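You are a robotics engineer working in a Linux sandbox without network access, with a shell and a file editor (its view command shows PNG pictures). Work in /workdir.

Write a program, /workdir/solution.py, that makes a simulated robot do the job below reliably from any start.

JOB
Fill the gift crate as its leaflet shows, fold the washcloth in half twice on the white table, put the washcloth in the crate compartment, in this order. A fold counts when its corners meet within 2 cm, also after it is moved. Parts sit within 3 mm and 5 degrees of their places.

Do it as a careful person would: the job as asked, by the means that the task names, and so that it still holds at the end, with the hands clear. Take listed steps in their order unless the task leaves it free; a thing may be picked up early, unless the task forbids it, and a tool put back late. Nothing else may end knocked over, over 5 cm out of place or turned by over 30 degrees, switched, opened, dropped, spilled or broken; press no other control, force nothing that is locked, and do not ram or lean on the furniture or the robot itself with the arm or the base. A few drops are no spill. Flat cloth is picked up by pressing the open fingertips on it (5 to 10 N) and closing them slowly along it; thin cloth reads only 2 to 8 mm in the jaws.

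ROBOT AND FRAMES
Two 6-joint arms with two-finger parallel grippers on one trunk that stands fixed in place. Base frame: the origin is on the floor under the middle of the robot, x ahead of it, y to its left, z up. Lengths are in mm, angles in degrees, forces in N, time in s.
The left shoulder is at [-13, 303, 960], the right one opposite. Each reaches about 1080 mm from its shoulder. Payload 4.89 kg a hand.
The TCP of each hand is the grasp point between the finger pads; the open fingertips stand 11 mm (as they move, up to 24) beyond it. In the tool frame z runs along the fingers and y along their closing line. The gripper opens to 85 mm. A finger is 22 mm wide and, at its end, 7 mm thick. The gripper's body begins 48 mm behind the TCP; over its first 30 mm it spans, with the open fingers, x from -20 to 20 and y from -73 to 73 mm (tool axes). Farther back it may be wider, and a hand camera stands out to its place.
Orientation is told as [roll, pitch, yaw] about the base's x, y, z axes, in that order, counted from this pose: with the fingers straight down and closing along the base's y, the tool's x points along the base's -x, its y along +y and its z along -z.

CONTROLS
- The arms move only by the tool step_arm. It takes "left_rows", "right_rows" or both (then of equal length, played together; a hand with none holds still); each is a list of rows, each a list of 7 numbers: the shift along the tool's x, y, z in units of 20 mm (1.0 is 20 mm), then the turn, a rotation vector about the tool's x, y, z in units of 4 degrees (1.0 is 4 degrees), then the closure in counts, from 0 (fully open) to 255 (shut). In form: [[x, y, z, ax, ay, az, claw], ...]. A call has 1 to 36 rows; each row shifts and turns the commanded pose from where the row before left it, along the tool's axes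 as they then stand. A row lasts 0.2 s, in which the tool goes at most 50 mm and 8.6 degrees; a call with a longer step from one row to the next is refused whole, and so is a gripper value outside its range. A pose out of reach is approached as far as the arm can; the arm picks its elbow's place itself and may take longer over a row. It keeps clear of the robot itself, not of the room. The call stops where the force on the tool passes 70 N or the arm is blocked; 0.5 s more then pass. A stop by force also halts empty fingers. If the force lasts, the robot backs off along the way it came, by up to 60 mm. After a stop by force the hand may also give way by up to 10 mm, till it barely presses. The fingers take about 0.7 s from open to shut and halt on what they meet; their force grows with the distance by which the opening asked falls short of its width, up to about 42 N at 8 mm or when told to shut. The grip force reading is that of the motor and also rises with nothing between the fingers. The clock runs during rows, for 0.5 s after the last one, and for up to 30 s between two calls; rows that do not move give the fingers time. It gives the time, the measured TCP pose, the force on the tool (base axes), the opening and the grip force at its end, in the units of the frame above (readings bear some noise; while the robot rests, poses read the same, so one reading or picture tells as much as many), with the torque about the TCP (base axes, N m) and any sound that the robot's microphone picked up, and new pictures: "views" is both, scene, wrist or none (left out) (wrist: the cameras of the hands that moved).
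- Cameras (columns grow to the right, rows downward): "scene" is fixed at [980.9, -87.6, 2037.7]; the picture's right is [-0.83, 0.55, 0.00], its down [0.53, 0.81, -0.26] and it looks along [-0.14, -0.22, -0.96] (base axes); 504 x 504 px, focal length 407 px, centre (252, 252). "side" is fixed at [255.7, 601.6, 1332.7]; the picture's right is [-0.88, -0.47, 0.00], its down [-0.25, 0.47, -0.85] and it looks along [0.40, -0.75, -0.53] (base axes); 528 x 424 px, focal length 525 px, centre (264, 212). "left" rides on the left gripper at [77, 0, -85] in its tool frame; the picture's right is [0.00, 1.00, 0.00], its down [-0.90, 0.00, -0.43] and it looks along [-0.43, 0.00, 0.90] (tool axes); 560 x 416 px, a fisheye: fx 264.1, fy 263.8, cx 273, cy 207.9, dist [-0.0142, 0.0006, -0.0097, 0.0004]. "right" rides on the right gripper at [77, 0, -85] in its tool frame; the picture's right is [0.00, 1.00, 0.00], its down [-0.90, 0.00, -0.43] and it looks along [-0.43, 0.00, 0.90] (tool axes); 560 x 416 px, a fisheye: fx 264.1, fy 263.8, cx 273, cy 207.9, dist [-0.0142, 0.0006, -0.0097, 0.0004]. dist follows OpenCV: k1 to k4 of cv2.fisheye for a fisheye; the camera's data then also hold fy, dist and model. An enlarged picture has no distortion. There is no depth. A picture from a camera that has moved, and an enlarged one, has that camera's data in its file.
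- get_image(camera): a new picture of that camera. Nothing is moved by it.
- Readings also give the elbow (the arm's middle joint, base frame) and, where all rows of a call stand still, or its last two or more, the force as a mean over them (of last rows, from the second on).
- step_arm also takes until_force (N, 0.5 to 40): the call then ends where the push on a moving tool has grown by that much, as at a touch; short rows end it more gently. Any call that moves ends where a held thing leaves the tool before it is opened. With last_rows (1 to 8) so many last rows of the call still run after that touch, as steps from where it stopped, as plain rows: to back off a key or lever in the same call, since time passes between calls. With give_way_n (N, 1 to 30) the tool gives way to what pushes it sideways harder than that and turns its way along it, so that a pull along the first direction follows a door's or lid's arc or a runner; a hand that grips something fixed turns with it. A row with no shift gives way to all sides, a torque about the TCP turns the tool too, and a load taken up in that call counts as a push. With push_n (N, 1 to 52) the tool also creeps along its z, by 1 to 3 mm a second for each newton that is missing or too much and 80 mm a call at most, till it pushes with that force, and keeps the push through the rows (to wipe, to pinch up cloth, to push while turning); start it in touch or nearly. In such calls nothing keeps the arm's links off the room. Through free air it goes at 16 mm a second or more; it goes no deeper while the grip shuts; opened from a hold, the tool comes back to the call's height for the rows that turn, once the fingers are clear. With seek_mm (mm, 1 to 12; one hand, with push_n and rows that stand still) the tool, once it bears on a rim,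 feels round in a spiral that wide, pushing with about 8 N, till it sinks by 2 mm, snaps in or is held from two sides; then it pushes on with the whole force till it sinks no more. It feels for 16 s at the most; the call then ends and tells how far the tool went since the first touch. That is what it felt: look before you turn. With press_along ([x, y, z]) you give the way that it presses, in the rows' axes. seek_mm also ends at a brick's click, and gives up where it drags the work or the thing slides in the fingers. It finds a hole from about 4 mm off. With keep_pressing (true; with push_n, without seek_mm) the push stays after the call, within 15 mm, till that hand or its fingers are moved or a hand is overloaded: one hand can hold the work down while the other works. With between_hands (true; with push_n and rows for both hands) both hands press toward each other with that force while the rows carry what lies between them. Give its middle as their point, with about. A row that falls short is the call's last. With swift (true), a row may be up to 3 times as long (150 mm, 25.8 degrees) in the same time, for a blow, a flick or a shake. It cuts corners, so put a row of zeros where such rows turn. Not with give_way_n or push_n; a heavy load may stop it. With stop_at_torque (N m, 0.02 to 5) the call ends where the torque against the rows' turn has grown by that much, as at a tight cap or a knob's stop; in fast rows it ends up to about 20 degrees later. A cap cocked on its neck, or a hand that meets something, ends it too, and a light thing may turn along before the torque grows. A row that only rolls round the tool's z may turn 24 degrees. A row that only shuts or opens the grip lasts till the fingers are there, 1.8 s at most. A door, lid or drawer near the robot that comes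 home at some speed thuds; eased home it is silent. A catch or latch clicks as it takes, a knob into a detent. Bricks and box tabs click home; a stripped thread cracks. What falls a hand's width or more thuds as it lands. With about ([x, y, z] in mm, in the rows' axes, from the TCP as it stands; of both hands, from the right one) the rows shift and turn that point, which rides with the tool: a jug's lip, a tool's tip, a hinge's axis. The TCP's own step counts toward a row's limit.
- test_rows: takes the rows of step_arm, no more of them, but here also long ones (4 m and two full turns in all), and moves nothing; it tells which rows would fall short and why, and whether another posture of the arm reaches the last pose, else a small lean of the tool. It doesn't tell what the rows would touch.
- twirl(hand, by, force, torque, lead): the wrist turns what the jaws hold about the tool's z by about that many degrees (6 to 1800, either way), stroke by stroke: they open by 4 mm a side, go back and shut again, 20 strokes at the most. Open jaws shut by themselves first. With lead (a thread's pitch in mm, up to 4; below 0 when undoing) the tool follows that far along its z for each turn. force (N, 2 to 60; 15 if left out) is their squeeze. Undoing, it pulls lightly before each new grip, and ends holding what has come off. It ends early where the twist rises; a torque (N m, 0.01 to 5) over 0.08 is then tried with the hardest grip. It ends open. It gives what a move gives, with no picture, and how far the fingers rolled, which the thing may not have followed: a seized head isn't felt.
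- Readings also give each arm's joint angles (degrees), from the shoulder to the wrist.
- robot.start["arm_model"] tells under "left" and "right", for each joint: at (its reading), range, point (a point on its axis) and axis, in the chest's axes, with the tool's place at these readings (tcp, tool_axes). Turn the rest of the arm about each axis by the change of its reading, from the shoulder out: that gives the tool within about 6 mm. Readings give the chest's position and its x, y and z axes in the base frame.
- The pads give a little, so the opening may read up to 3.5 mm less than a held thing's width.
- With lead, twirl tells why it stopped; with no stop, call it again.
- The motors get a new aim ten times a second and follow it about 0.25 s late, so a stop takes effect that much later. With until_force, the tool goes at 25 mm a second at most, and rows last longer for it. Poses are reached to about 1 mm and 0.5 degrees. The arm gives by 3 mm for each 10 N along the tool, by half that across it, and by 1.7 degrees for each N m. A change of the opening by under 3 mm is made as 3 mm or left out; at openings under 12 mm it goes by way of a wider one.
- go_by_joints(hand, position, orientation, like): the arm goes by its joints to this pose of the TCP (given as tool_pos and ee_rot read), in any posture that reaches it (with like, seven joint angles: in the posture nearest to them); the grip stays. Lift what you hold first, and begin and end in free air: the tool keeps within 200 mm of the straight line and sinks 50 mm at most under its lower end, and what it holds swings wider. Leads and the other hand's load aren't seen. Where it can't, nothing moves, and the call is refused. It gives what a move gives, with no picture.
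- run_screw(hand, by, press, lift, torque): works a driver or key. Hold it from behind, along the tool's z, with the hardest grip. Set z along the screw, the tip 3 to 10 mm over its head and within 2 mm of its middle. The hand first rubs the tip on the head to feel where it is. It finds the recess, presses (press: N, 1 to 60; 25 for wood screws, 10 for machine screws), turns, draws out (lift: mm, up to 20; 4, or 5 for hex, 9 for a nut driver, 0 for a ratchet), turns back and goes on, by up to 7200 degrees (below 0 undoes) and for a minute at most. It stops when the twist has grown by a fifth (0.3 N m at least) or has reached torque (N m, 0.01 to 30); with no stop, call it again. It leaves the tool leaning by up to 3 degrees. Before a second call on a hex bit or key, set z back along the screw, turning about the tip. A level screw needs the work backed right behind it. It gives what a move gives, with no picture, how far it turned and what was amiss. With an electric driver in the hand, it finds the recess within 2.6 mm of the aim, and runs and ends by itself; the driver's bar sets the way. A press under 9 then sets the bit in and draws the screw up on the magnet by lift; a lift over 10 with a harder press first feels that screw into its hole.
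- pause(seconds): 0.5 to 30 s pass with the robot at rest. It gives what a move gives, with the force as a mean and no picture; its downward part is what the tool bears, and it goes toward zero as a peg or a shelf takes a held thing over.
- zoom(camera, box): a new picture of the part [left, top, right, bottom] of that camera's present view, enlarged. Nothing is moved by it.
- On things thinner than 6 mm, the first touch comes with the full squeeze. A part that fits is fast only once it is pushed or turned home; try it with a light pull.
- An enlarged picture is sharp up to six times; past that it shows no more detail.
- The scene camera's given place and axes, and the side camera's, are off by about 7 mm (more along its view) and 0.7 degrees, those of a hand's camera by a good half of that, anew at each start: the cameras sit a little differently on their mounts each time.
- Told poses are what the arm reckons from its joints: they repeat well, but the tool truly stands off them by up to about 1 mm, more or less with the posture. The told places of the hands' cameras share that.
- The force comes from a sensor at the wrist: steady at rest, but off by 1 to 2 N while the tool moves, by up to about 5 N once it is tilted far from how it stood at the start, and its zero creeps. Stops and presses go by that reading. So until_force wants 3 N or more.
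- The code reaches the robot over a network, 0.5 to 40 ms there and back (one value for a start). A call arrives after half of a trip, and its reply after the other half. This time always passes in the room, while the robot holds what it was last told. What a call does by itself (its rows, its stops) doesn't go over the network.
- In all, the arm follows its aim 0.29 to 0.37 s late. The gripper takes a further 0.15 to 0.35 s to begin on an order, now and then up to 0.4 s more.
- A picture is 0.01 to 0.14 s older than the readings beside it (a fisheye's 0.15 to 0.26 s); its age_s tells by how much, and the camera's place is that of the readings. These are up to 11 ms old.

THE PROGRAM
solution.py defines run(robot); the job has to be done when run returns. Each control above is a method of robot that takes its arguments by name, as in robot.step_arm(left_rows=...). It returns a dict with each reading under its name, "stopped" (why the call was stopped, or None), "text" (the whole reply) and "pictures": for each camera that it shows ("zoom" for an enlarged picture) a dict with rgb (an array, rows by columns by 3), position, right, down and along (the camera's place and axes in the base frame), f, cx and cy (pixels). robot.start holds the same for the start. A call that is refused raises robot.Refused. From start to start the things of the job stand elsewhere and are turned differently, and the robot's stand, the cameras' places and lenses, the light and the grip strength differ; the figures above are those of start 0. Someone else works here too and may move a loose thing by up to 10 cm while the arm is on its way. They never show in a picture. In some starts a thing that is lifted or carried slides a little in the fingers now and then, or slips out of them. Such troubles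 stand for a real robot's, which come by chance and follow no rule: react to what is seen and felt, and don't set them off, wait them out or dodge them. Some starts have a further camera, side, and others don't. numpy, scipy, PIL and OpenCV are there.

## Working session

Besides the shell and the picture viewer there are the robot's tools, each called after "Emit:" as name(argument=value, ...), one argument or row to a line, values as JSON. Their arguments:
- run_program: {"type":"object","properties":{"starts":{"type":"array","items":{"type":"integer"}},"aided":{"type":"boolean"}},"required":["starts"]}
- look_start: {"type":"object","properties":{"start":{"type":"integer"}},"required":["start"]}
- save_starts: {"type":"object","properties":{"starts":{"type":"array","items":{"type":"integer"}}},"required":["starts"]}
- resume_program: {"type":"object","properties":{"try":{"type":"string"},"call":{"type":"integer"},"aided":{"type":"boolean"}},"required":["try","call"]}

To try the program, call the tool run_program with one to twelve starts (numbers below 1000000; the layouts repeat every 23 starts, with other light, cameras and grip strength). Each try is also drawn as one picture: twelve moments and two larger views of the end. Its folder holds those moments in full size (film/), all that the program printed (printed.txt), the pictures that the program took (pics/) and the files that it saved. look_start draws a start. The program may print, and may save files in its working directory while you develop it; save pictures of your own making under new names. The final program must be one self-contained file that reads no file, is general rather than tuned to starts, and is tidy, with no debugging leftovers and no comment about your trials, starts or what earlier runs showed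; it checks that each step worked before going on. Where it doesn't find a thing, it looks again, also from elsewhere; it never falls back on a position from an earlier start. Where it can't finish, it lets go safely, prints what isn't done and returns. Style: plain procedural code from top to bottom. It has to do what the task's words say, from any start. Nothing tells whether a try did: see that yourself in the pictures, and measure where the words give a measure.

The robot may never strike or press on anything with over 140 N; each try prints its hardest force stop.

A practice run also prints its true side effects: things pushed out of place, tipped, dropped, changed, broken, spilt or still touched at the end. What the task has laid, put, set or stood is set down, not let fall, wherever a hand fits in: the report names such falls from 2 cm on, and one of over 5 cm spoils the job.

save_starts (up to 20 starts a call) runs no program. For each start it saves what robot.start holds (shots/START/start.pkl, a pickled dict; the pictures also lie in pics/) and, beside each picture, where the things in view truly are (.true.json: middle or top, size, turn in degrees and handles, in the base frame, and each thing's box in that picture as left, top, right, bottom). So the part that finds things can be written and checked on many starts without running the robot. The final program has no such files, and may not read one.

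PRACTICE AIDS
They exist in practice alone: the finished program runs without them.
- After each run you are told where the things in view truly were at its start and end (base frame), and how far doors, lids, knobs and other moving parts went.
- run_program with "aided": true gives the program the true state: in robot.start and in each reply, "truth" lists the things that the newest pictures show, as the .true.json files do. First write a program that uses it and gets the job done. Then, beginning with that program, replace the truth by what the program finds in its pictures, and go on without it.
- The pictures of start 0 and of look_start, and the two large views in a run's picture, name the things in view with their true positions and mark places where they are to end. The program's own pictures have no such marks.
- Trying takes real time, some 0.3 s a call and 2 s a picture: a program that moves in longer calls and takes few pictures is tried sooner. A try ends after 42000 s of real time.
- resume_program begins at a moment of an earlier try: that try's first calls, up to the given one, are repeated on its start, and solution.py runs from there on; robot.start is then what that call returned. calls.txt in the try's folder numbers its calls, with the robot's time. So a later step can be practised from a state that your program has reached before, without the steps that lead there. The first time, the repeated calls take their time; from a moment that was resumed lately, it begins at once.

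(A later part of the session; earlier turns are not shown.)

View /tmp/c.png

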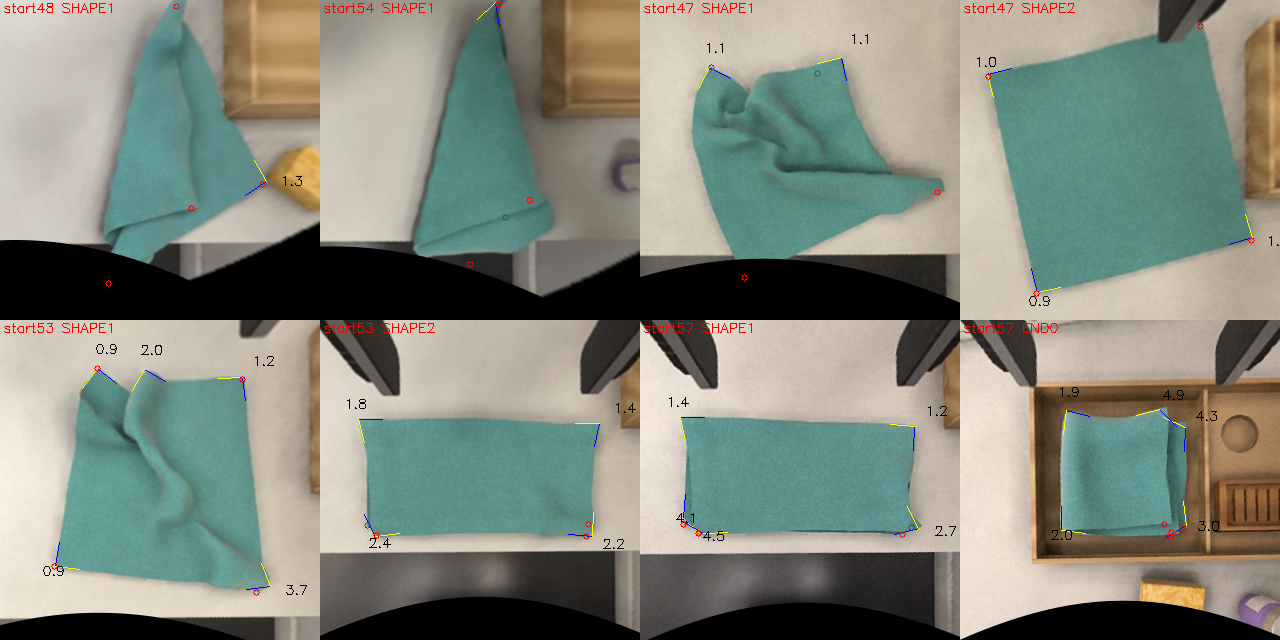

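```bash
cd /workdir/dev; ls; ls p; cat mk.sh; cat p/a_head.py p/b_geom.py p/c_move.py
```

```text
an1.py
an2.py
bench.py
drops.py
e1.py
e2.py
e3.py
e4.py
e5.py
e6.py
ed.py
lib0.py
lib1.py
mk.sh
mont.py
off.py
p
sh.sh
vis.py
x1.py
x2.py
x3.py
x4.py
a_head.py
b_geom.py
c_move.py
d_see.py
dbg.py
dbg2.py
e_fit.py
f_plan.py
g_parts.py
h_clothsee.py
i_cloth.py
#!/bin/bash
cd /workdir/dev; cat p/a_head.py p/dbg.py p/[b-y]_*.py p/dbg2.py $1 > ../solution.py; python3 -m py_compile ../solution.py; date
"""Fills the gift crate, folds the washcloth twice and lays it into the crate's compartment.

A hand's pose is [x, y, z, yaw, roll, tilt]: the TCP, the heading across the closing line, and the leans about that
heading and about the closing line. A thing's pose is a 4 x 4 matrix with its origin in the middle of its foot.
"""
import cv2
import numpy as np
from scipy.ndimage import gaussian_filter1d, maximum_filter1d
from scipy.spatial.transform import Rotation

HANDS = ('left', 'right')
SIDE = {'left': 1, 'right': -1}
UP = np.array([0.0, 0.0, 1.0])
RISE = np.array([0.0, 0.0, 1.0, 0.0, 0.0, 0.0])
DOWN = np.diag([-1.0, 1.0, -1.0])
TABLE = 740.0       # height of the white table
WALL = 322.0        # the room's wall runs this far to the right of the crate's middle
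CLOTH = 280.0       # side of the washcloth
STRETCH = 785.0     # longest span from shoulder to wrist that is planned with

# The parts in the leaflet's order: size, height at which each is gripped, and its seat in the crate's axes.
SIZE = {'dish': (90, 56, 20), 'soap': (72, 45, 25), 'jar': (42, 42, 56), 'tablet': (48, 48, 24), 'vial': (26, 26, 64)}
GRIP_AT = {'dish': 15, 'soap': 17, 'jar': 38, 'tablet': 17, 'vial': 37}
SEAT = {'dish': (-40, -74, 12), 'jar': (46, -60, 12), 'tablet': (46, -132, 12), 'vial': (-40, -148, 12)}
DRUMS = {'jar': ((0, 44, 21), (44, 55.4, 20.7)), 'tablet': ((0, 23.4, 23.8),), 'vial': ((0, 44, 13), (52, 64, 9))}

# The crate's walls, divider, insert and floor: x from, to, y from, to, and height.
CRATE = ((-100, -94, -180, 180, 34), (94, 100, -180, 180, 34), (-100, 100, -180, -174, 34), (-100, 100, 174, 180, 34),
         (-94, 94, -20, -15, 26), (-94, 94, -174, -20, 20), (-94, 94, -15, 174, 6))

# Colours against the white of the table: hue from, to, and least strength.
COLOUR = {'dish': (-62, -25, 0.22), 'soap': (-88, -65, 0.3), 'jar': (50, 95, 0.11), 'tablet': (10, 42, 0.22),
          'vial': (-168, -125, 0.16), 'crate': (-69, -46, 0.15), 'cloth': (160, 195, 0.22)}

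aim = {}            # pose that each hand was last sent to
jaws = {}           # commanded opening of each hand
now = {}            # newest readings
mount = {}          # how each camera sits off its told pose
white = {}          # what white looks like to each camera
wood = {}           # how red the crate's wood looks to each camera
table = {}          # where the table's front edge and the wall beside it run
world = {}          # pose of each thing as last seen
seated = {}         # pose, in the crate's axes, of each part that sits in its seat


# ---------------------------------------------------------------- geometry

def unit(v):
    return v / np.maximum(np.linalg.norm(v, axis=-1, keepdims=True), 1e-9)


def heading(v):
    return np.degrees(np.arctan2(v[1], v[0]))


def toward(angle):
    return np.array([np.cos(np.radians(angle)), np.sin(np.radians(angle)), 0.0])


def wrapped(angle, period=360):
    return (angle + period / 2) % period - period / 2


def placed(position, turn=(0, 0, 0)):
    """The 4 x 4 matrix of a position and a rotation vector in degrees."""
    matrix = np.eye(4)
    matrix[:3, :3] = Rotation.from_rotvec(turn, degrees=True).as_matrix()
    matrix[:3, 3] = position
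    return matrix


def carried(matrix, points):
    return np.asarray(points, float) @ matrix[:3, :3].T + matrix[:3, 3]


def frame(pose):
    matrix = placed(pose[:3])
    matrix[:3, :3] = Rotation.from_euler('ZXY', [pose[3], pose[4], -pose[5]], degrees=True).as_matrix() @ DOWN
    return matrix


def pose_of(matrix):
    yaw, roll, pitch = Rotation.from_matrix(matrix[:3, :3] @ DOWN).as_euler('ZXY', degrees=True)
    return np.array([*matrix[:3, 3], yaw, roll, -pitch])


def tip_length(width):
    return np.interp(width, [0, 20, 40, 60, 85], [24, 23.6, 22, 18.5, 11])


def tip_pose(point, yaw, roll=0, tilt=0, width=0):
    """The pose that has the middle between the fingertips at the point."""
    pose = np.array([*point, yaw, roll, tilt], float)
    pose[:3] -= tip_length(width) * frame(pose)[:3, 2]
    return pose


def hand_points(width):
    """Points on the skin of the fingers, the gripper's body and its camera, in tool axes."""
    tip = tip_length(width)
    fingers = [(x * half, side * (width / 2 + y * thick), tip - back)
               for back, half, thick in ((0, 11, 7), (9, 11, 8), (18, 11, 10), (28, 13, 15), (38, 14, 22), (50, 20, 32))
               for x in (-1, 0, 1) for y in (0, 1) for side in (-1, 1)]
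    body = [(x * deep, y * wide, z) for z, deep, wide in ((-48, 20, 66), (-78, 38, 66), (-120, 42, 42))
            for x in (-1, 0, 1) for y in (-1, -0.5, 0, 0.5, 1)]
    camera = [(x, y, z) for x in (55, 100) for y in (-24, 0, 24) for z in (-72, -115)]
    return np.array(fingers + body + camera)


OPEN_HAND = hand_points(70)


def arm_layout(hand, pose):
    """For a pose: the span from shoulder to wrist, the last joint's angle, and the gap between arm and wall."""
    tool = frame(pose)
    shoulder = np.array([60.0, 420.0 * SIDE[hand], 960.0])
    wrist = tool[:3, 3] - 242 * tool[:3, 2]
    swing = heading(wrist - shoulder) + SIDE[hand] * np.degrees(np.arcsin(134 / np.hypot(*(wrist - shoulder)[:2])))
    across = toward(swing + 90)
    forearm = wrist - 100 * unit(np.cross(tool[:3, 2], across)) + SIDE[hand] * 134 * across
    rightmost = min(forearm[1] - 70, wrist[1] - 62, carried(tool, OPEN_HAND)[:, 1].min())
    gap = rightmost - world['crate'][1, 3] + WALL if 'crate' in world else np.inf
    return np.linalg.norm(forearm - shoulder), swing - pose[3], gap


def reachable(hand, pose):
    span, last_joint, gap = arm_layout(hand, pose)
    return span < STRETCH and abs(last_joint) < 165 and gap > 0


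# ---------------------------------------------------------------- motion

def measured(hand):
    turn = Rotation.from_euler('xyz', now[hand + '_ee_rot'], degrees=True).as_matrix() @ DOWN
    matrix = placed(now[hand + '_tool_pos'])
    matrix[:3, :3] = turn
    return matrix


def here(hand):
    pose = pose_of(measured(hand))
    pose[3] = aim[hand][3] + wrapped(pose[3] - aim[hand][3])
    return pose


def downward(hand):
    return [float(value) for value in -measured(hand)[2, :3]]


def closure(width):
    return float(np.clip((85 - width) * 3, 0, 255))


def rows_through(hand, poses):
    rows, before = [], measured(hand)
    for pose in poses:
        step = np.linalg.inv(before) @ frame(pose)
        turn = Rotation.from_matrix(step[:3, :3]).as_rotvec(degrees=True)
        rows.append([*map(float, step[:3, 3] / 20), *map(float, turn / 4), closure(jaws[hand])])
        before = frame(pose)
    return rows


def in_bounds(hand, pose):
    """The pose, shifted where need be so that the arm reaches it and stays off the wall."""
    pose = np.array(pose, float)
    for _ in range(3):
        span, _, gap = arm_layout(hand, pose)
        pose[:2] -= max(0, span - STRETCH - 18) * unit(pose[:2] - [60, 420 * SIDE[hand]])
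        pose[1] += max(0, -gap)
    return pose


def move(robot, *legs, step=40, width=None, **options):
    """Moves the hands through legs of the form {hand: pose}. Tells whether they got there without a stop."""
    hands = list(legs[0])
    ways = {hand: [here(hand)] for hand in hands}
    for leg in legs:
        begin = {hand: ways[hand][-1] for hand in hands}
        change = np.array([leg[hand] - begin[hand] for hand in hands])
        count = max(np.linalg.norm(change[:, :3], axis=1).max() / step, np.linalg.norm(change[:, 3:], axis=1).max() / 7)
        count = max(1, int(np.ceil(count)))
        for hand, total in zip(hands, change):
            ways[hand] += [in_bounds(hand, begin[hand] + total * (i + 1) / count) for i in range(count)]
    if width is not None:
        jaws.update({hand: width for hand in hands})
    for first in range(1, len(ways[hands[0]]), 36):
        chunk = {hand: ways[hand][first:first + 36] for hand in hands}
        now.update(robot.step_arm(**{hand + '_rows': rows_through(hand, chunk[hand]) for hand in hands}, **options))
        aim.update({hand: chunk[hand][-1] for hand in hands})
        astray = any(np.linalg.norm(here(hand)[:3] - aim[hand][:3]) > 20 for hand in hands)
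        LOG('move', [(h[0], aim[h].round(1).tolist(), (here(h) - aim[h]).round(1).tolist(), now[h + '_force'], now[h + '_moment'], now[h + '_grip_width']) for h in hands], (now['stopped'] or '')[:70], 'ASTRAY' * astray, NOISE())
        if now['stopped'] or astray:
            return False
    return True


def grip(robot, hands, width):
    jaws.update({hand: width for hand in hands})
    now.update(robot.step_arm(**{hand + '_rows': [[0, 0, 0, 0, 0, 0, closure(width)]] * 3 for hand in hands}))
    LOG('grip', width, [(now[h + '_grip_width'], now[h + '_grip_force'], now[h + '_force']) for h in hands], NOISE())
```

```bash
cd /workdir/dev; cat p/d_see.py p/e_fit.py
```

```text
# ---------------------------------------------------------------- pictures

def view_of(picture, name):
    """A picture with its camera's told pose, its colours and edges, and the state of the hand that took it."""
    view = dict(picture, name=name, told=placed(picture['position']))
    view['told'][:3, :3] = np.transpose([picture['right'], picture['down'], picture['along']])
    if name in HANDS:
        view.update(tool=measured(name), width=now[name + '_grip_width'])
    rgb = cv2.GaussianBlur(picture['rgb'].astype(np.float32), (0, 0), 0.6) + 4
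    if name not in white:
        pixels = rgb[::3, ::3][rgb[::3, ::3].max(2) < 250]
        white[name] = np.median(pixels[pixels.min(1) > np.percentile(pixels.min(1), 75)], axis=0)
    rgb /= white[name]
    red, blue = np.log(rgb[..., 0] / rgb[..., 1]), np.log(rgb[..., 2] / rgb[..., 1])
    view.update(hue=np.degrees(np.arctan2(blue, red)), strength=np.hypot(red, blue) * (rgb.max(2) > 0.16))
    view['red'] = cv2.GaussianBlur(red, (0, 0), 1)
    if name not in wood and coloured(view, 'crate').mean() > 0.02:
        wood[name] = np.median(red[coloured(view, 'crate') > 0])
    root = np.sqrt(rgb)
    view['tones'] = np.dstack([root.mean(2), 2 * (root[..., 0] - root[..., 1]), 2 * (root[..., 2] - root[..., 1])])
    return view


def look(robot, name):
    if name in HANDS:
        robot.pause(seconds=0.5)
    now.update(robot.get_image(camera=name))
    return view_of(now['pictures'][name], name)


def coloured(view, name):
    low, high, least = COLOUR[name]
    mask = ((view['hue'] - low) % 360 < high - low) & (view['strength'] > least)
    if name == 'dish':
        mask &= view['red'] > 1.35 * wood.get(view['name'], 0)
    return mask.astype(np.float32)


def eye(view):
    return view['told'] @ mount.get(view['name'], np.eye(4))


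def project(view, points):
    x, y, z = np.moveaxis(carried(np.linalg.inv(eye(view)), points), -1, 0)
    if 'dist' in view:
        radius = np.hypot(x, y) + 1e-9
        angle = np.minimum(np.arctan2(radius, z), 1.4)
        scale = angle * np.polyval([*view['dist'][::-1], 1], angle ** 2) / radius
    else:
        scale = 1 / np.maximum(z, 1)
    return np.stack([view['cx'] + view['f'] * x * scale, view['cy'] + view.get('fy', view['f']) * y * scale], -1)


def sample(image, pixels):
    flat = pixels.reshape(-1, pixels.shape[-2], 2).astype(np.float32)
    values = cv2.remap(image, flat[..., 0], flat[..., 1], cv2.INTER_LINEAR)
    return values.reshape(pixels.shape[:-1] + image.shape[2:])


def in_sight(view, points):
    """Which points lie inside the picture and not behind the camera's own gripper."""
    pixels = project(view, points)
    height, width = view['rgb'].shape[:2]
    seen = (np.abs(pixels - [width / 2, height / 2]) < [width / 2 - 5, height / 2 - 5]).all(-1)
    if 'dist' in view:
        seen &= np.linalg.norm(pixels - [view['cx'], view['cy']], axis=-1) < view['f']
    if 'tool' in view:
        to_tool = np.linalg.inv(view['tool'])
        origin = carried(to_tool, eye(view)[:3, 3])
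        rays = carried(to_tool, points) - origin
        for plane in (12, 0, -12):
            share = (plane - origin[0]) / np.minimum(rays[..., 0], -1e-6)
            y, z = origin[1] + share * rays[..., 1], origin[2] + share * rays[..., 2]
            finger = (np.abs(y) > view['width'] / 2 - 1) & (z < tip_length(view['width']) + 2)
            finger &= np.abs(y) < view['width'] / 2 + 14 + 0.9 * (tip_length(view['width']) - z)
            seen &= ~((share < 1.02) & (finger | (z < -36)))
    return seen


# ---------------------------------------------------------------- shapes, as edge points with a direction each

def line(a, b, pitch):
    a, b = np.array(a, float), np.array(b, float)
    count = max(2, int(np.linalg.norm(b - a) / pitch))
    points = a + (b - a) * ((np.arange(count) + 0.5) / count)[:, None]
    return np.hstack([points, np.tile(unit(b - a), (count, 1))])


def oblong(x0, x1, y0, y1, z, pitch):
    corners = [(x0, y0, z), (x1, y0, z), (x1, y1, z), (x0, y1, z)]
    return np.vstack([line(corners[i - 1], corners[i], pitch) for i in range(4)])


def ring(x, y, z, radius, pitch):
    count = int(2 * np.pi * radius / pitch)
    angle = 2 * np.pi * np.arange(count) / count
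    cos, sin = np.cos(angle), np.sin(angle)
    return np.column_stack([x + radius * cos, y + radius * sin, z + 0 * cos, -sin, cos, 0 * cos])


def box_edges(x, y, height, origin, outline_only):
    """The edges of a box that can be seen from the origin."""
    centre, half = np.array([0, 0, height / 2]), np.array([x, y, height]) / 2
    edges = []
    for i, j, k in ((0, 1, 2), (1, 2, 0), (2, 0, 1)):
        for a in (-1, 1):
            for b in (-1, 1):
                faces = int(a * (origin - centre)[i] > half[i]) + int(b * (origin - centre)[j] > half[j])
                if faces == 1 or faces == 2 and not outline_only:
                    middle = centre + a * half * np.eye(3)[i] + b * half * np.eye(3)[j]
                    edges.append(line(middle - (half[k] - 2) * np.eye(3)[k], middle + (half[k] - 2) * np.eye(3)[k], 3))
    return np.vstack(edges)


def drum_edges(drums, origin):
    """The edges of stacked cylinders (bottom, top, radius) that can be seen from the origin."""
    edges = []
    distance = np.hypot(*origin[:2])
    for drum in drums:
        bottom, top, radius = drum
        low, high = ring(0, 0, bottom, radius, 2.5), ring(0, 0, top, radius, 2.5)
        near = low[:, :2] @ origin[:2] > radius ** 2
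        if drum is drums[-1]:
            shown = near | (origin[2] > top)
        else:
            shown = ~near & (origin[2] > top)
            for z in drums[-1][:2]:
                ray = high[:, :2] + (origin[:2] - high[:, :2]) * (z - top) / max(origin[2] - top, 1)
                shown &= np.hypot(*ray.T) > drums[-1][2] + 1
        edges += [low[near | (bottom == 0 > origin[2])], high[shown]]
        if distance > radius * 1.2:
            for side in (-1, 1):
                foot = radius * toward(heading(origin) + side * np.degrees(np.arccos(radius / distance)))
                edges.append(line(foot + UP * bottom, foot + UP * top, 2.5 * np.linalg.norm(origin) / distance))
    return np.vstack(edges)


def edges_of(name, origin):
    """A thing's edges in its own axes, as far as they can be seen from the origin."""
    if name in DRUMS:
        return drum_edges(DRUMS[name], origin)
    if name == 'soap':
        return box_edges(70.6, 43.6, 24.2, origin, True)
    if name == 'dish':
        return np.vstack([box_edges(90, 56, 20, origin, False), oblong(-37, 37, -23.5, 23.5, 20, 3)])
    pockets = [ring(*SEAT[part][:2], 20, SIZE[part][0] / 2 + 1, 5) for part in DRUMS]
    return np.vstack([oblong(-100, 100, -180, 180, 34, 9), oblong(-94, 94, -174, 174, 34, 9), oblong(-69, -11, -120, -28, 20, 5),
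                      line((-90, -20, 26), (90, -20, 26), 9), line((-90, -15, 26), (90, -15, 26), 9), *pockets])


def skin_of(name, origin):
    """Points on a thing that show its colour to the origin."""
    if name in ('jar', 'vial'):
        points = np.vstack([ring(0, 0, z, SIZE[name][0] / 2, 5) for z in (3, 8, 36, 41)])[:, :3]
        points = points[unit(origin - points) @ UP < 0.985]
        points = points[np.einsum('ij,ij->i', unit(points * [1, 1, 0]), unit(origin - points)) > 0.17]
        shoulder = ring(0, 0, 46, 12, 3)[:, :3]
        return points if name == 'jar' else np.vstack([points, shoulder[shoulder[:, :2] @ origin[:2] > 0]])
    x, y, height = (200, 360, 20) if name == 'crate' else SIZE[name]
    share = 0.33 if name == 'tablet' else 0.42
    return np.array([(a * x * share, b * y * share, height) for a in np.linspace(-1, 1, 5) for b in np.linspace(-1, 1, 5)])


def finger_edges(width):
    """The outline of both open fingertips as the hand's camera sees it, in tool axes."""
    edges = []
    for side in (-1, 1):
        inner, outer, tip = side * width / 2, side * (width / 2 + 6), tip_length(width)
        edges += [line((11, inner + side, tip), (11, outer, tip), 0.8), line((10, inner, tip), (-10, inner, tip), 1.5),
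                  line((-11, inner, tip - 2), (-11, inner, tip - 30), 2)]
    return np.vstack(edges)

# ---------------------------------------------------------------- fitting shapes to pictures

def normals_of(view, edges):
    pixels = project(view, edges[..., :3])
    along = unit(project(view, edges[..., :3] + 0.5 * edges[..., 3:]) - pixels)
    return pixels, along[..., ::-1] * [1, -1]


def nearest_edges(view, edges, reach):
    """Looks across each edge point for the picture's own edge: its normal, where it lies on that, and its weight."""
    pixels, normals = normals_of(view, edges)
    offsets = np.arange(-reach - 1, reach + 1.01, 0.5)
    across = pixels[:, None] + offsets[:, None] * normals[:, None]
    profile = sum(sample(view['tones'], across + side * normals[:, None, ::-1] * [1, -1]) for side in (-1, 0, 1)) / 3
    slope = np.linalg.norm(profile[:, 2:] - profile[:, :-2], axis=2)
    peaks = (slope[:, 1:-1] >= slope[:, :-2]) & (slope[:, 1:-1] >= slope[:, 2:])
    best = np.argmax(peaks * slope[:, 1:-1] * np.exp(-(offsets[2:-2] / reach) ** 2), axis=1) + 1
    rows = np.arange(len(best))
    before, top, after = slope[rows, best - 1], slope[rows, best], slope[rows, best + 1]
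    offset = offsets[1:-1][best] + 0.25 * (after - before) / np.maximum(2 * top - before - after, 1e-6)
    weight = np.clip((top - 0.006) / 0.025, 0, 1) * peaks.any(1)
    return normals, np.einsum('ij,ij->i', normals, pixels) + np.clip(offset, -reach, reach), weight


def moved_edges(pose, edges):
    return np.hstack([carried(pose, edges[:, :3]), edges[:, 3:] @ pose[:3, :3].T])


def adjust(sights, spread, reaches):
    """Finds the unknowns for which sights(unknowns), a list of (view, edges), lie on the pictures' edges.

    Gives the unknowns and the share of the edge points that found their edge.
    """
    unknowns = np.zeros(len(spread))
    for reach in reaches:
        found = [nearest_edges(view, edges, reach) for view, edges in sights(unknowns)]
        weight = np.concatenate([each[2] for each in found])

        def misses(values):
            return np.concatenate([np.einsum('ij,ij->i', normals, project(view, edges[:, :3])) - offsets
                                   for (view, edges), (normals, offsets, _) in zip(sights(values), found)])

        miss = misses(unknowns)
        slopes = np.transpose([(misses(unknowns + 0.01 * axis) - miss) / 0.01 for axis in np.eye(len(spread))])
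        step = np.zeros(len(spread))
        for _ in range(6):
            trust = weight / (1 + ((miss + slopes @ step) / (reach / 4)) ** 2) ** 2
            prior = np.diag(1 / np.square(spread))
            step = -np.linalg.solve(slopes.T * trust @ slopes + prior, slopes.T * trust @ miss + prior @ unknowns)
        unknowns = unknowns + step
    return unknowns, np.mean((np.abs(miss + slopes @ step) < 1) & (weight > 0.3))


def shifted(pose, plane, change):
    """The pose after a shift in the plane's x and y and a turn about its z."""
    return plane @ placed([change[0], change[1], 0], (0, 0, change[2])) @ np.linalg.inv(plane) @ pose


def solids(apart_from):
    """The crate's pieces and the parts as boxes: the pose of the middle, the half size, and the corners' radius."""
    boxes = [(world['crate'] @ placed([(x0 + x1) / 2, (y0 + y1) / 2, top / 2]), np.array([x1 - x0, y1 - y0, top]) / 2, 0)
             for x0, x1, y0, y1, top in (CRATE if 'crate' in world else ())]
    for name, size in SIZE.items():
        if name in world and name != apart_from:
            boxes.append((world[name] @ placed(UP * size[2] / 2), np.array(size) / 2, size[0] / 2 * (name in DRUMS)))
    return boxes


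def visible(view, name, pose):
    """Those edge and skin points of a thing at that pose which nothing hides from the view."""
    origin = eye(view)[:3, 3]
    local = carried(np.linalg.inv(pose), origin)
    edges, skin = edges_of(name, local), skin_of(name, local)
    points = carried(pose, np.vstack([edges[:, :3], skin]))
    seen = in_sight(view, points)
    for middle, half, rounding in solids(name)[len(CRATE) * (name == 'crate'):]:
        start = carried(np.linalg.inv(middle), origin)
        rays = carried(np.linalg.inv(middle), points) - start + 1e-9
        bounds = np.sort([(side * (half - 0.5 - 0.1 * rounding * (1 - UP)) - start) / rays for side in (-1, 1)], axis=0)
        seen &= bounds[0].max(1) > np.minimum(bounds[1].min(1), 1)
    return edges[seen[:len(edges)]], skin[seen[len(edges):]]


def colour_at(view, name, pixels):
    return sample(coloured(view, name), pixels).mean(-1) if pixels.shape[-2] > 3 else np.full(pixels.shape[:-2], 0.4)


def refine(view, name, pose, plane, spread):
    edges, skin = visible(view, name, pose)
    if len(edges) < 20:
        return pose, 0.0
    change, share = adjust(lambda values: [(view, moved_edges(shifted(pose, plane, values), edges))], spread, (3, 2, 2))
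    pose = shifted(pose, plane, change)
    return pose, share * min(1.0, 3 * colour_at(view, name, project(view, carried(pose, skin))))


def fit(view, name, pose, span, turns=(0,), plane=None):
    """Seeks a thing within span (one, or one per axis) of a pose, in a plane that is level if none is given.

    Gives its pose and how well it fits, from 0 to 1.
    """
    span = np.broadcast_to(span, 2)
    plane = placed(pose[:3, 3]) if plane is None else plane
    if 'tensor' not in view:
        across, down = (cv2.Sobel(view['tones'], cv2.CV_32F, *order, scale=0.25) for order in ((1, 0), (0, 1)))
        view['tensor'] = cv2.GaussianBlur(np.dstack([(a * b).sum(2) for a, b in ((across, across), (across, down), (down, down))]), (0, 0), 0.8)
    pitch = max(span.max() / 24, 1.6 * np.linalg.norm(pose[:3, 3] - eye(view)[:3, 3]) / view['f'])
    shifts = np.stack(np.meshgrid(*[pitch * np.arange(-count, count + 1) for count in span // pitch]), -1).reshape(-1, 2)

    def tracks(points):
        slopes = [(project(view, points + 5 * axis) - project(view, points - 5 * axis)) / 10 for axis in plane[:3, :2].T]
        return project(view, points) + shifts[:, :1, None] * slopes[0] + shifts[:, 1:, None] * slopes[1]

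    trials = []
    for turn in turns:
        turned = shifted(pose, plane, (0, 0, turn))
        edges, skin = visible(view, name, turned)
        if len(edges) >= 20:
            edges = moved_edges(turned, edges)[::1 + len(edges) // 160]
            x, y = normals_of(view, edges)[1].T
            slope = (sample(view['tensor'], tracks(edges[:, :3])) * np.column_stack([x * x, 2 * x * y, y * y])).sum(2)
            score = np.tanh(np.sqrt(np.abs(slope)) / 0.05).mean(1) + 0.5 * colour_at(view, name, tracks(carried(turned, skin)))
            trials.append(np.column_stack([score, shifts, np.full(len(score), turn)]))
    trials = np.vstack(trials or [np.zeros((1, 4))])
    spread = (*np.clip(span, 0.01, 3), 2 if len(turns) > 1 else 0.01)
    fits = [refine(view, name, pose, plane, spread)]
    while len(trials) and len(fits) < 4:
        best = trials[trials[:, 0].argmax(), 1:]
        fits.append(refine(view, name, shifted(pose, plane, best), plane, spread))
        trials = trials[np.linalg.norm(trials[:, 1:3] - best[:2], axis=1) > 2.5 * pitch]
    return max(fits, key=lambda each: each[1])


def plan_view(view, name, middle, half, height, pitch):
    """A level grid round a middle, and how much of the thing's colour the picture shows at each of its points."""
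    x, y = np.meshgrid(np.arange(-half[0], half[0], pitch), np.arange(-half[1], half[1], pitch))
    grid = np.stack([middle[0] + x, middle[1] + y, TABLE + height + 0 * x], -1)
    return grid, sample(coloured(view, name), project(view, grid)) * in_sight(view, grid).astype(np.float32)


def densest(grid, share, radius):
    """The middle and long axis of the patch of that radius with the most colour, and how full it is."""
    density = cv2.GaussianBlur(share, (0, 0), 0.5 * radius / (grid[0, 1, 0] - grid[0, 0, 0]))
    middle = grid.reshape(-1, 3)[density.argmax(), :2]
    if density.max() < 0.03:
        return middle, 0.0, 0.0
    for _ in range(4):
        points = grid[(share > 0.3) & (np.linalg.norm(grid[..., :2] - middle, axis=2) < 1.15 * radius), :2]
        if len(points) < 3:
            return middle, 0.0, 0.0
        middle = points.mean(0)
    return middle, heading(np.linalg.eigh(np.cov(points.T))[1][:, 1]), density.max()


def note_crate(pose):
    world['crate'] = pose
    world.update({name: pose @ seat for name, seat in seated.items()})


def spot_crate(view):
    """Seeks a patch of the crate's colour and size anywhere on the table. If it is the crate, its pose is kept."""
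    grid, share = plan_view(view, 'crate', (850, -250), (360, 600), 25, 5)
    cells = 5 * np.moveaxis(np.mgrid[-48:49, -48:49][::-1], 0, -1)
    patches = []
    for angle in range(-90, 90, 5):
        beyond = np.maximum(np.abs(cells @ toward(angle)[:2]) - 102, np.abs(cells @ toward(angle + 90)[:2]) - 182)
        score = cv2.filter2D(share, -1, np.float32(beyond < 25) * np.where(beyond < 0, 1, -1.0), borderType=cv2.BORDER_CONSTANT)
        patches.append((score.max(), angle, *grid.reshape(-1, 3)[score.argmax(), :2]))
    _, angle, x, y = max(patches)
    trials = [fit(view, 'crate', placed([x, y, TABLE], (0, 0, angle + turn)), 20, np.arange(-4.5, 5, 1.5)) for turn in (0, 180)]
    pose, quality = max(trials, key=lambda trial: trial[1])
    LOG('crate', view['name'], pose[:2, 3], heading(pose[:, 0]), [t[1] for t in trials])
    if quality > 0.55:
        note_crate(pose)
    return quality > 0.55


def spot(view, name):
    """Seeks a part on the table or in the crate. If it is seen, its pose is kept."""
    length, width, height = SIZE[name]
    zone = world['crate'][:3, 3] + [-60, 110, 0]
    middle, angle, full = densest(*plan_view(view, name, zone, (200, 450), min(height, 40) / 2, 3), length * 0.6)
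    if full == 0:
        return False
    turns = (0,) if name in DRUMS else np.arange(-15, 16, 3)
    pose, quality = fit(view, name, placed([*middle, TABLE], (0, 0, angle)), 26 if name in DRUMS else 12, turns)
    LOG('spot', name, view['name'], pose[:3, 3], round(heading(pose[:, 0]), 1), 'full %.2f q %.2f' % (full, quality))
    if quality > 0.4:
        world[name] = pose
    return quality > 0.4


def spot_table(view):
    """Notes the table's front edge: the step from the darker floor to the white top. Tells whether it is plain."""
    x, y = np.meshgrid(np.arange(-420.0, -110), np.arange(100.0, 400, 10))
    grid = world['crate'][:3, 3] + np.stack([x, y, 0 * x], -1)
    light, seen = sample(view['tones'], project(view, grid))[..., 0], in_sight(view, grid)
    steps = np.median((light[:, 4:] - light[:, :-4]) * (seen[:, 4:] & seen[:, :-4]), axis=0)
    table['front'] = grid[0, steps.argmax() + 2, 0]
    LOG('front', table['front'] - world['crate'][0, 3], 'step %.2f' % steps.max())
    return steps.max() > 0.05


def find_fingers(view):
    """Notes roughly how a hand's camera sits on its mount, from where the picture shows the dark, open fingers."""
    points = finger_edges(view['width'])[:, :3]
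    inward = np.sign(points) * [0, 1, 0] - UP

    def contrast(shift):
        mount[view['name']] = placed(shift)
        inside, outside = (sample(view['tones'], project(view, carried(view['tool'], points + depth * inward)))[:, 0] for depth in (1.2, -1.2))
        return np.mean(np.tanh(np.log(outside / inside) / 0.4))

    mount[view['name']] = placed(max(np.mgrid[-14:15:2, -14:15:2, -12:13:4].reshape(3, -1).T, key=contrast))
    calibrate(view, [])


def calibrate(first, views, doubt=1.0):
    """Finds how a hand's camera sits on its mount, from the open fingers in the first view and the crate in the others."""
    crate = world['crate']
    shapes = [visible(view, 'crate', crate)[0] for view in views]

    def sights(values):
        edges = [moved_edges(first['tool'], finger_edges(first['width']))]
        edges += [moved_edges(shifted(crate, crate, values[6:]), shape) for shape in shapes]
        undo = np.linalg.inv(placed(values[:3], values[3:6]))
        return [(view, moved_edges(eye(view) @ undo @ np.linalg.inv(eye(view)), each)) for view, each in zip([first, *views], edges)]

    values, share = adjust(sights, (4, 4, 4, 0.4, 0.4, 0.4, 5 * doubt, 5 * doubt, 2 * doubt), (6, 4, 3, 3, 2, 2, 2))
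    mount[first['name']] = mount[first['name']] @ placed(values[:3], values[3:6])
    world['crate'] = shifted(crate, crate, values[6:])
    return share
```

```bash
cd /workdir/dev; cat p/f_plan.py p/g_parts.py
```

```text
# ---------------------------------------------------------------- planning

def clearance(points, apart_from=None):
    """The least distance from the points to the table, the crate, the leaflet behind it and the parts."""
    offset = points - world['crate'][:3, 3]
    gaps = [offset[:, 2].min(), (125 + 0.5 * offset[:, 2] - offset[:, 0]).min()]
    for middle, half, rounding in solids(apart_from):
        beyond = np.abs(carried(np.linalg.inv(middle), points)) - half + rounding * (1 - UP)
        flat = np.linalg.norm(np.maximum(beyond[:, :2], 0), axis=1) + np.minimum(beyond[:, :2].max(1), 0) - rounding
        gaps.append(np.where((flat > 0) & (beyond[:, 2] > 0), np.hypot(flat, beyond[:, 2]), np.maximum(flat, beyond[:, 2])).min())
    return min(gaps)


def body_points(name):
    return np.array([(a, b, c) for a in (-0.5, 0, 0.5) for b in (-0.5, 0, 0.5) for c in (0, 1)]) * SIZE[name]


def grip_width(name, spin):
    return SIZE[name][1 if spin % 180 == 0 else 0]


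def grasp(name, spin, tilt):
    """The tool's frame in the part's axes: turned by spin about the part's upright, and tilted about the closing line."""
    lean = np.radians(abs(tilt))
    beyond = np.clip((GRIP_AT[name] - 9.5 - 11 * np.sin(lean)) / np.cos(lean), 2, 13)
    matrix = frame(tip_pose(UP * GRIP_AT[name], spin, 0, tilt, grip_width(name, spin)))
    return matrix @ placed(UP * beyond)


def room_for(name, tool, width):
    """How well the right hand fits at a place: its clearance, or below zero where it cannot go."""
    pose = pose_of(tool)
    if abs(pose[4]) > 4 or abs(pose[5]) > 50 or not reachable('right', pose) or not reachable('right', pose + 60 * RISE):
        return -1.0
    return min(clearance(carried(tool, hand_points(width)), name), 9) - 0.004 * abs(pose[3])


def best_grasp(name, goal):
    """The best way to take a part and set it at the goal: tool frame at the part, the part's goal, and the grip's width."""
    best = (-np.inf, None)
    families = [range(0, 360, 15)] if name in DRUMS else [(0, 180), (90, 270)] if name == 'soap' else [(0, 180)]
    for spins in families:
        width = grip_width(name, spins[0])
        for tilt in (0, 15, -15, 30, -30, 45, -45):
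            take, spin = max((room_for(name, world[name] @ grasp(name, spin, tilt), min(width + 16, 85)), spin) for spin in spins)
            leave, other = max((room_for(name, goal @ grasp(name, spin, tilt), width + 7), spin) for spin in spins)
            score = take + leave - 0.1 * abs(tilt) - 0.1 * width
            if take > 2.5 and leave > 1 and score > best[0]:
                best = (score, (world[name] @ grasp(name, spin, tilt), other - spin, width), (spin, tilt, take, leave))
    LOG('grasp', name, best[0], best[2:] )
    return best[1]


def seat_of(name):
    if name == 'soap':
        return world['crate'] @ seated['dish'] @ placed(UP * 14)
    return world['crate'] @ placed(SEAT[name], (0, 0, 90))


def free_spot(name):
    """A place in front of the crate with the most room round it."""
    spots = [placed(world['crate'][:3, 3] + [-170, y, 0], (0, 0, 90)) for y in range(-60, 260, 20)]
    return max(spots, key=lambda spot: clearance(carried(spot, ring(0, 0, 0, 45, 10)[:, :3]) + 19 * UP, name) + clearance(carried(spot, [[0, 0, 60]]), name))


def travel_rise(name, held, start, end):
    """The lowest level over the table at which a held part clears everything between two of its poses."""
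    points = np.vstack([carried(held, body_points(name)), hand_points(SIZE[name][1])])
    for level in range(30, 100, 6):
        lifted = [pose + RISE * (TABLE + level - carried(frame(pose) @ held, body_points(name))[:, 2].min()) for pose in (start, end)]
        way = [in_bounds('right', lifted[0] + share * (lifted[1] - lifted[0])) for share in np.linspace(0, 1, 16)]
        if min(clearance(carried(frame(pose), points), name) for pose in way) > 10:
            break
    return lifted


# ---------------------------------------------------------------- looking round

def go_over(robot, hand, pose, level=880, **options):
    """Takes an empty hand to a pose by way of a level that clears everything on the table, and slowly below that."""
    way = [here(hand), np.array(pose, float)]
    above = [{hand: end + RISE * max(0, level - end[2])} for end in way]
    if not move(robot, *above[int(way[0][2] > level - 3):], step=45, **options):
        return False
    return way[1][2] > level - 1 or move(robot, {hand: way[1]}, step=16)


def viewpoint(hand, target, yaw, distance, least_tilt=0):
    """A pose within reach from which the hand's camera has the target in the free part of its picture."""
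    for tilt in range(least_tilt, 50, 5):
        pose = np.array([0, 0, 0, yaw, 0, tilt], float)
        pose[:3] = target - carried(frame(pose), np.array([77, 0, -85]) + distance * np.array([-0.26, 0, 0.966]))
        if arm_layout(hand, pose)[0] < STRETCH - 10:
            break
    return pose


def look_at(robot, hand, target, yaw, distance, least_tilt=0):
    go_over(robot, hand, viewpoint(hand, target, yaw, distance, least_tilt), level=865, width=85)
    return look(robot, hand)


def find_crate(robot):
    if spot_crate(look(robot, 'scene')):
        return
    for target in ((880, -350), (880, -200), (800, -450)):
        if spot_crate(look_at(robot, 'right', np.array([*target, TABLE]), 0, 430, 5)):
            return
    raise RuntimeError('the crate is not to be seen')


def track_crate(view):
    """Updates the crate's pose from a close picture."""
    pose, quality = fit(view, 'crate', world['crate'], 12, np.arange(-4, 5, 2))
    LOG('track crate', pose[:2, 3], round(heading(pose[:, 0]), 2), 'q %.2f' % quality, TRC(pose))
    if quality > 0.45:
        note_crate(pose)
    return quality > 0.45


def find_part(robot, name):
    for offset, yaw in (((-120, -60), 0), ((-60, -200), -50), ((-120, 230), 0), ((-40, -60), 60), ((-100, 120), -60)):
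        if spot(look_at(robot, 'right', world['crate'][:3, 3] + [*offset, 0], yaw, 300, 10), name):
            return
    raise RuntimeError('the %s is not to be seen' % name)


def survey(robot):
    """Finds the crate, calibrates the right hand's camera on it, and notes where the parts stand."""
    for _ in range(3):
        find_crate(robot)
        views = [look_at(robot, 'right', world['crate'][:3, 3] + [-50, 0, 0], 0, 380, 5)]
        find_fingers(views[0])
        if not spot_crate(views[0]):
            continue
        views += [look_at(robot, 'right', world['crate'][:3, 3] + [-35, -60, 20], yaw, 260) for yaw in (80, -80)]
        quality = calibrate(views[0], views)
        LOG('calibrated', quality, mount['right'][:3, 3], Rotation.from_matrix(mount['right'][:3, :3]).as_rotvec(degrees=True).round(2).tolist(), world['crate'][:2, 3], heading(world['crate'][:, 0]))
        if quality > 0.65:
            for name in SIZE:
                if not any(spot(view, name) for view in views):
                    find_part(robot, name)
            spot_table(look_at(robot, 'right', world['crate'][:3, 3] + [-150, 250, 0], 0, 330))
            return
    raise RuntimeError('the crate cannot be measured')


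# ---------------------------------------------------------------- filling the crate

def drag_clear(robot, name):
    """Draws a part that the fingers do not fit round into the open, with the shut fingertips on its top."""
    top = carried(world[name], UP * (SIZE[name][2] - 6 * (name == 'dish')))
    start, outline = world[name], carried(world[name], body_points(name)) * (1 - UP) + UP * (TABLE + 19)

    def merit(way):
        world[name] = placed(way) @ start
        front, right = (outline + way - world['crate'][:3, 3])[:, :2].min(0)
        room = min(min(clearance(outline + share * way, name) for share in (0.25, 0.5, 0.75, 1)), front + 240, right + WALL - 15)
        return min(room, 15) + 30 * (room > 0 and best_grasp(name, free_spot(name)) is not None) - 0.05 * (way[0] + np.linalg.norm(way))

    way = max((length * toward(angle) for length in (40, 80, 120) for angle in range(0, 360, 30)), key=merit)
    world[name] = start
    poses = [tip_pose(top + 3 * UP, yaw, 0, tilt) for tilt in (0, 15, 30) for yaw in range(-90, 91, 15)]
    pose = max(poses, key=lambda pose: room_for(name, frame(pose), 0) - 0.05 * pose[5])
    LOG('DRAG', name, way, pose)
    go_over(robot, 'right', pose + 60 * RISE, width=0)
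    move(robot, {'right': pose - 10 * RISE}, step=4, until_force=3)
    move(robot, {'right': here('right') + [*way, 0, 0, 0]}, step=5, push_n=6, press_along=downward('right'))
    move(robot, {'right': here('right') + 60 * RISE}, step=20)
    del world[name]


def approach(robot, name):
    """Brings the open hand over a part and looks again, till the part is where the hand expects it.

    Gives the grasp, and the free spot to go by if no one grasp serves at both ends.
    """
    for _ in range(8):
        if name not in world:
            find_part(robot, name)
        plan, stopover = best_grasp(name, seat_of(name)), None
        if plan is None:
            stopover = free_spot(name)
            plan = best_grasp(name, stopover)
        if plan is None and np.all(np.abs(carried(np.linalg.inv(world['crate']), world[name][:3, 3]))[:2] < (100, 180)):
            break
        if plan is None:
            drag_clear(robot, name)
            continue
        tool, spin, width = plan
        go_over(robot, 'right', pose_of(tool) + RISE * (SIZE[name][2] - GRIP_AT[name] + 40), width=min(width + 16, 85))
        view, expected = look(robot, 'right'), world.pop(name)
        pose, quality = fit(view, name, expected, 14, (0,) if name in DRUMS else np.arange(-9, 10, 3))
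        LOG('close', name, pose[:3, 3], round(heading(pose[:, 0]), 1), 'q %.2f' % quality, TR(name, pose))
        if quality > 0.45:
            world[name] = pose
            tool = pose @ np.linalg.inv(expected) @ tool
            if room_for(name, tool, min(width + 16, 85)) > 1.5:
                return tool, spin, width, stopover
        else:
            spot(view, name)
    raise RuntimeError('the %s cannot be reached' % name)


def take(robot, name, tool, width):
    """Grips the part. Tells whether the grip reads right."""
    pose = pose_of(tool)
    move(robot, {'right': np.array([*pose[:2], here('right')[2], *pose[3:]])})
    if not move(robot, {'right': pose}, step=5, until_force=6):
        return False
    move(robot, {'right': pose})
    grip(robot, ['right'], width - 9)
    return holds(width)


def holds(width):
    return -5 < now['right_grip_width'] - width < 3


def lower(robot, pose):
    """Lowers the right hand till what it holds bears on something. Gives how far over the pose that is."""
    if move(robot, {'right': pose + 18 * RISE}, step=5, until_force=5):
        move(robot, {'right': pose + 15 * RISE})
        move(robot, {'right': pose - 2 * RISE}, step=1.5, until_force=3)
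    LOG('lowered, above %.1f' % (here('right')[2] - pose[2]))
    return here('right')[2] - pose[2]


def feel_in(robot, pose, idle):
    """Slides a part that bears on the rim in a widening spiral under a light push, till it sinks."""
    rim = here('right')[2]
    for turns in np.arange(0, 4, 0.5):
        level = here('right')[2]
        legs = [{'right': np.array([*(pose[:3] + (0.8 + each) * toward(360 * each))[:2], level, *pose[3:]])} for each in turns + np.arange(0.1, 0.55, 0.1)]
        move(robot, *legs, step=0.7, push_n=max(1, 5 + idle), press_along=downward('right'))
        if here('right')[2] < rim - 4 or now['stopped']:
            break
    LOG('FELT', turns, 'above %.1f' % (here('right')[2] - pose[2]))
    return here('right')[2] - pose[2]


def shift_part(robot, name):
    """Takes the part once and sets it down. Tells whether it was taken to its seat."""
    tool, spin, width, stopover = approach(robot, name)
    held = np.linalg.inv(tool) @ world[name]
    turned = placed((0, 0, 0), (0, 0, spin)) @ np.linalg.inv(held)
    holding = take(robot, name, tool, width)
    if holding:
        lifted, over = travel_rise(name, held, here('right'), pose_of((seat_of(name) if stopover is None else stopover) @ turned))
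        holding = move(robot, {'right': lifted}, {'right': over}, step=22) and holds(width)
    del world[name]
    if holding and stopover is None:
        track_crate(look(robot, 'right'))
        pose, idle = pose_of(seat_of(name) @ turned), now['right_force'][2]
        if lower(robot, pose) > 2.5 and holds(width):
            feel_in(robot, pose, idle)
    elif holding:
        lower(robot, pose_of(stopover @ turned))
        world[name] = stopover
    grip(robot, ['right'], min(max(width + 7, jaws['right']), 85))
    move(robot, {'right': here('right') + RISE * max(20, 850 - here('right')[2])}, step=20)
    return holding and stopover is None


def check_seat(robot, name):
    """Looks from two sides whether the part sits down in its seat, and notes it if so."""
    equations, offsets, turns = [], [], []
    for yaw in sorted((-42, 42), key=lambda yaw: abs(yaw - aim['right'][3])):
        view = look_at(robot, 'right', seat_of(name)[:3, 3], yaw, 220, 20)
        track_crate(view)
        pose, quality = fit(view, name, seat_of(name), 9, (0,) if name in DRUMS else np.arange(-6, 7, 3))
        LOG('seat view', name, 'q %.2f' % quality, (np.linalg.inv(seat_of(name)) @ pose)[:2, 3], TR(name, pose))
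        if quality < 0.4:
            return False
        camera = carried(np.linalg.inv(seat_of(name)), eye(view)[:3, 3])
        equations += [[1, 0, -camera[0] / camera[2]], [0, 1, -camera[1] / camera[2]]]
        offsets += list((np.linalg.inv(seat_of(name)) @ pose)[:2, 3])
        turns.append(heading((np.linalg.inv(seat_of(name)) @ pose)[:, 0]))
    x, y, height = np.linalg.lstsq(equations, offsets, rcond=None)[0]
    LOG('SEATED?', name, np.array([x, y, height, np.mean(turns)]), 'true-seat', TR(name, seat_of(name)))
    if np.hypot(x, y) > 3.5 or height > 3 or abs(np.mean(turns)) > 4:
        world[name] = seat_of(name) @ placed((x, y, height), (0, 0, np.mean(turns)))
        return False
    x, y = np.clip([x, y], -1, 1)
    seated[name] = np.linalg.inv(world['crate']) @ seat_of(name) @ placed((x, y, 0), (0, 0, np.mean(turns)))
    world[name] = world['crate'] @ seated[name]
    return True


def put_part(robot, name):
    for _ in range(6):
        if shift_part(robot, name) and check_seat(robot, name):
            return
    raise RuntimeError('the %s does not go into its place' % name)
```

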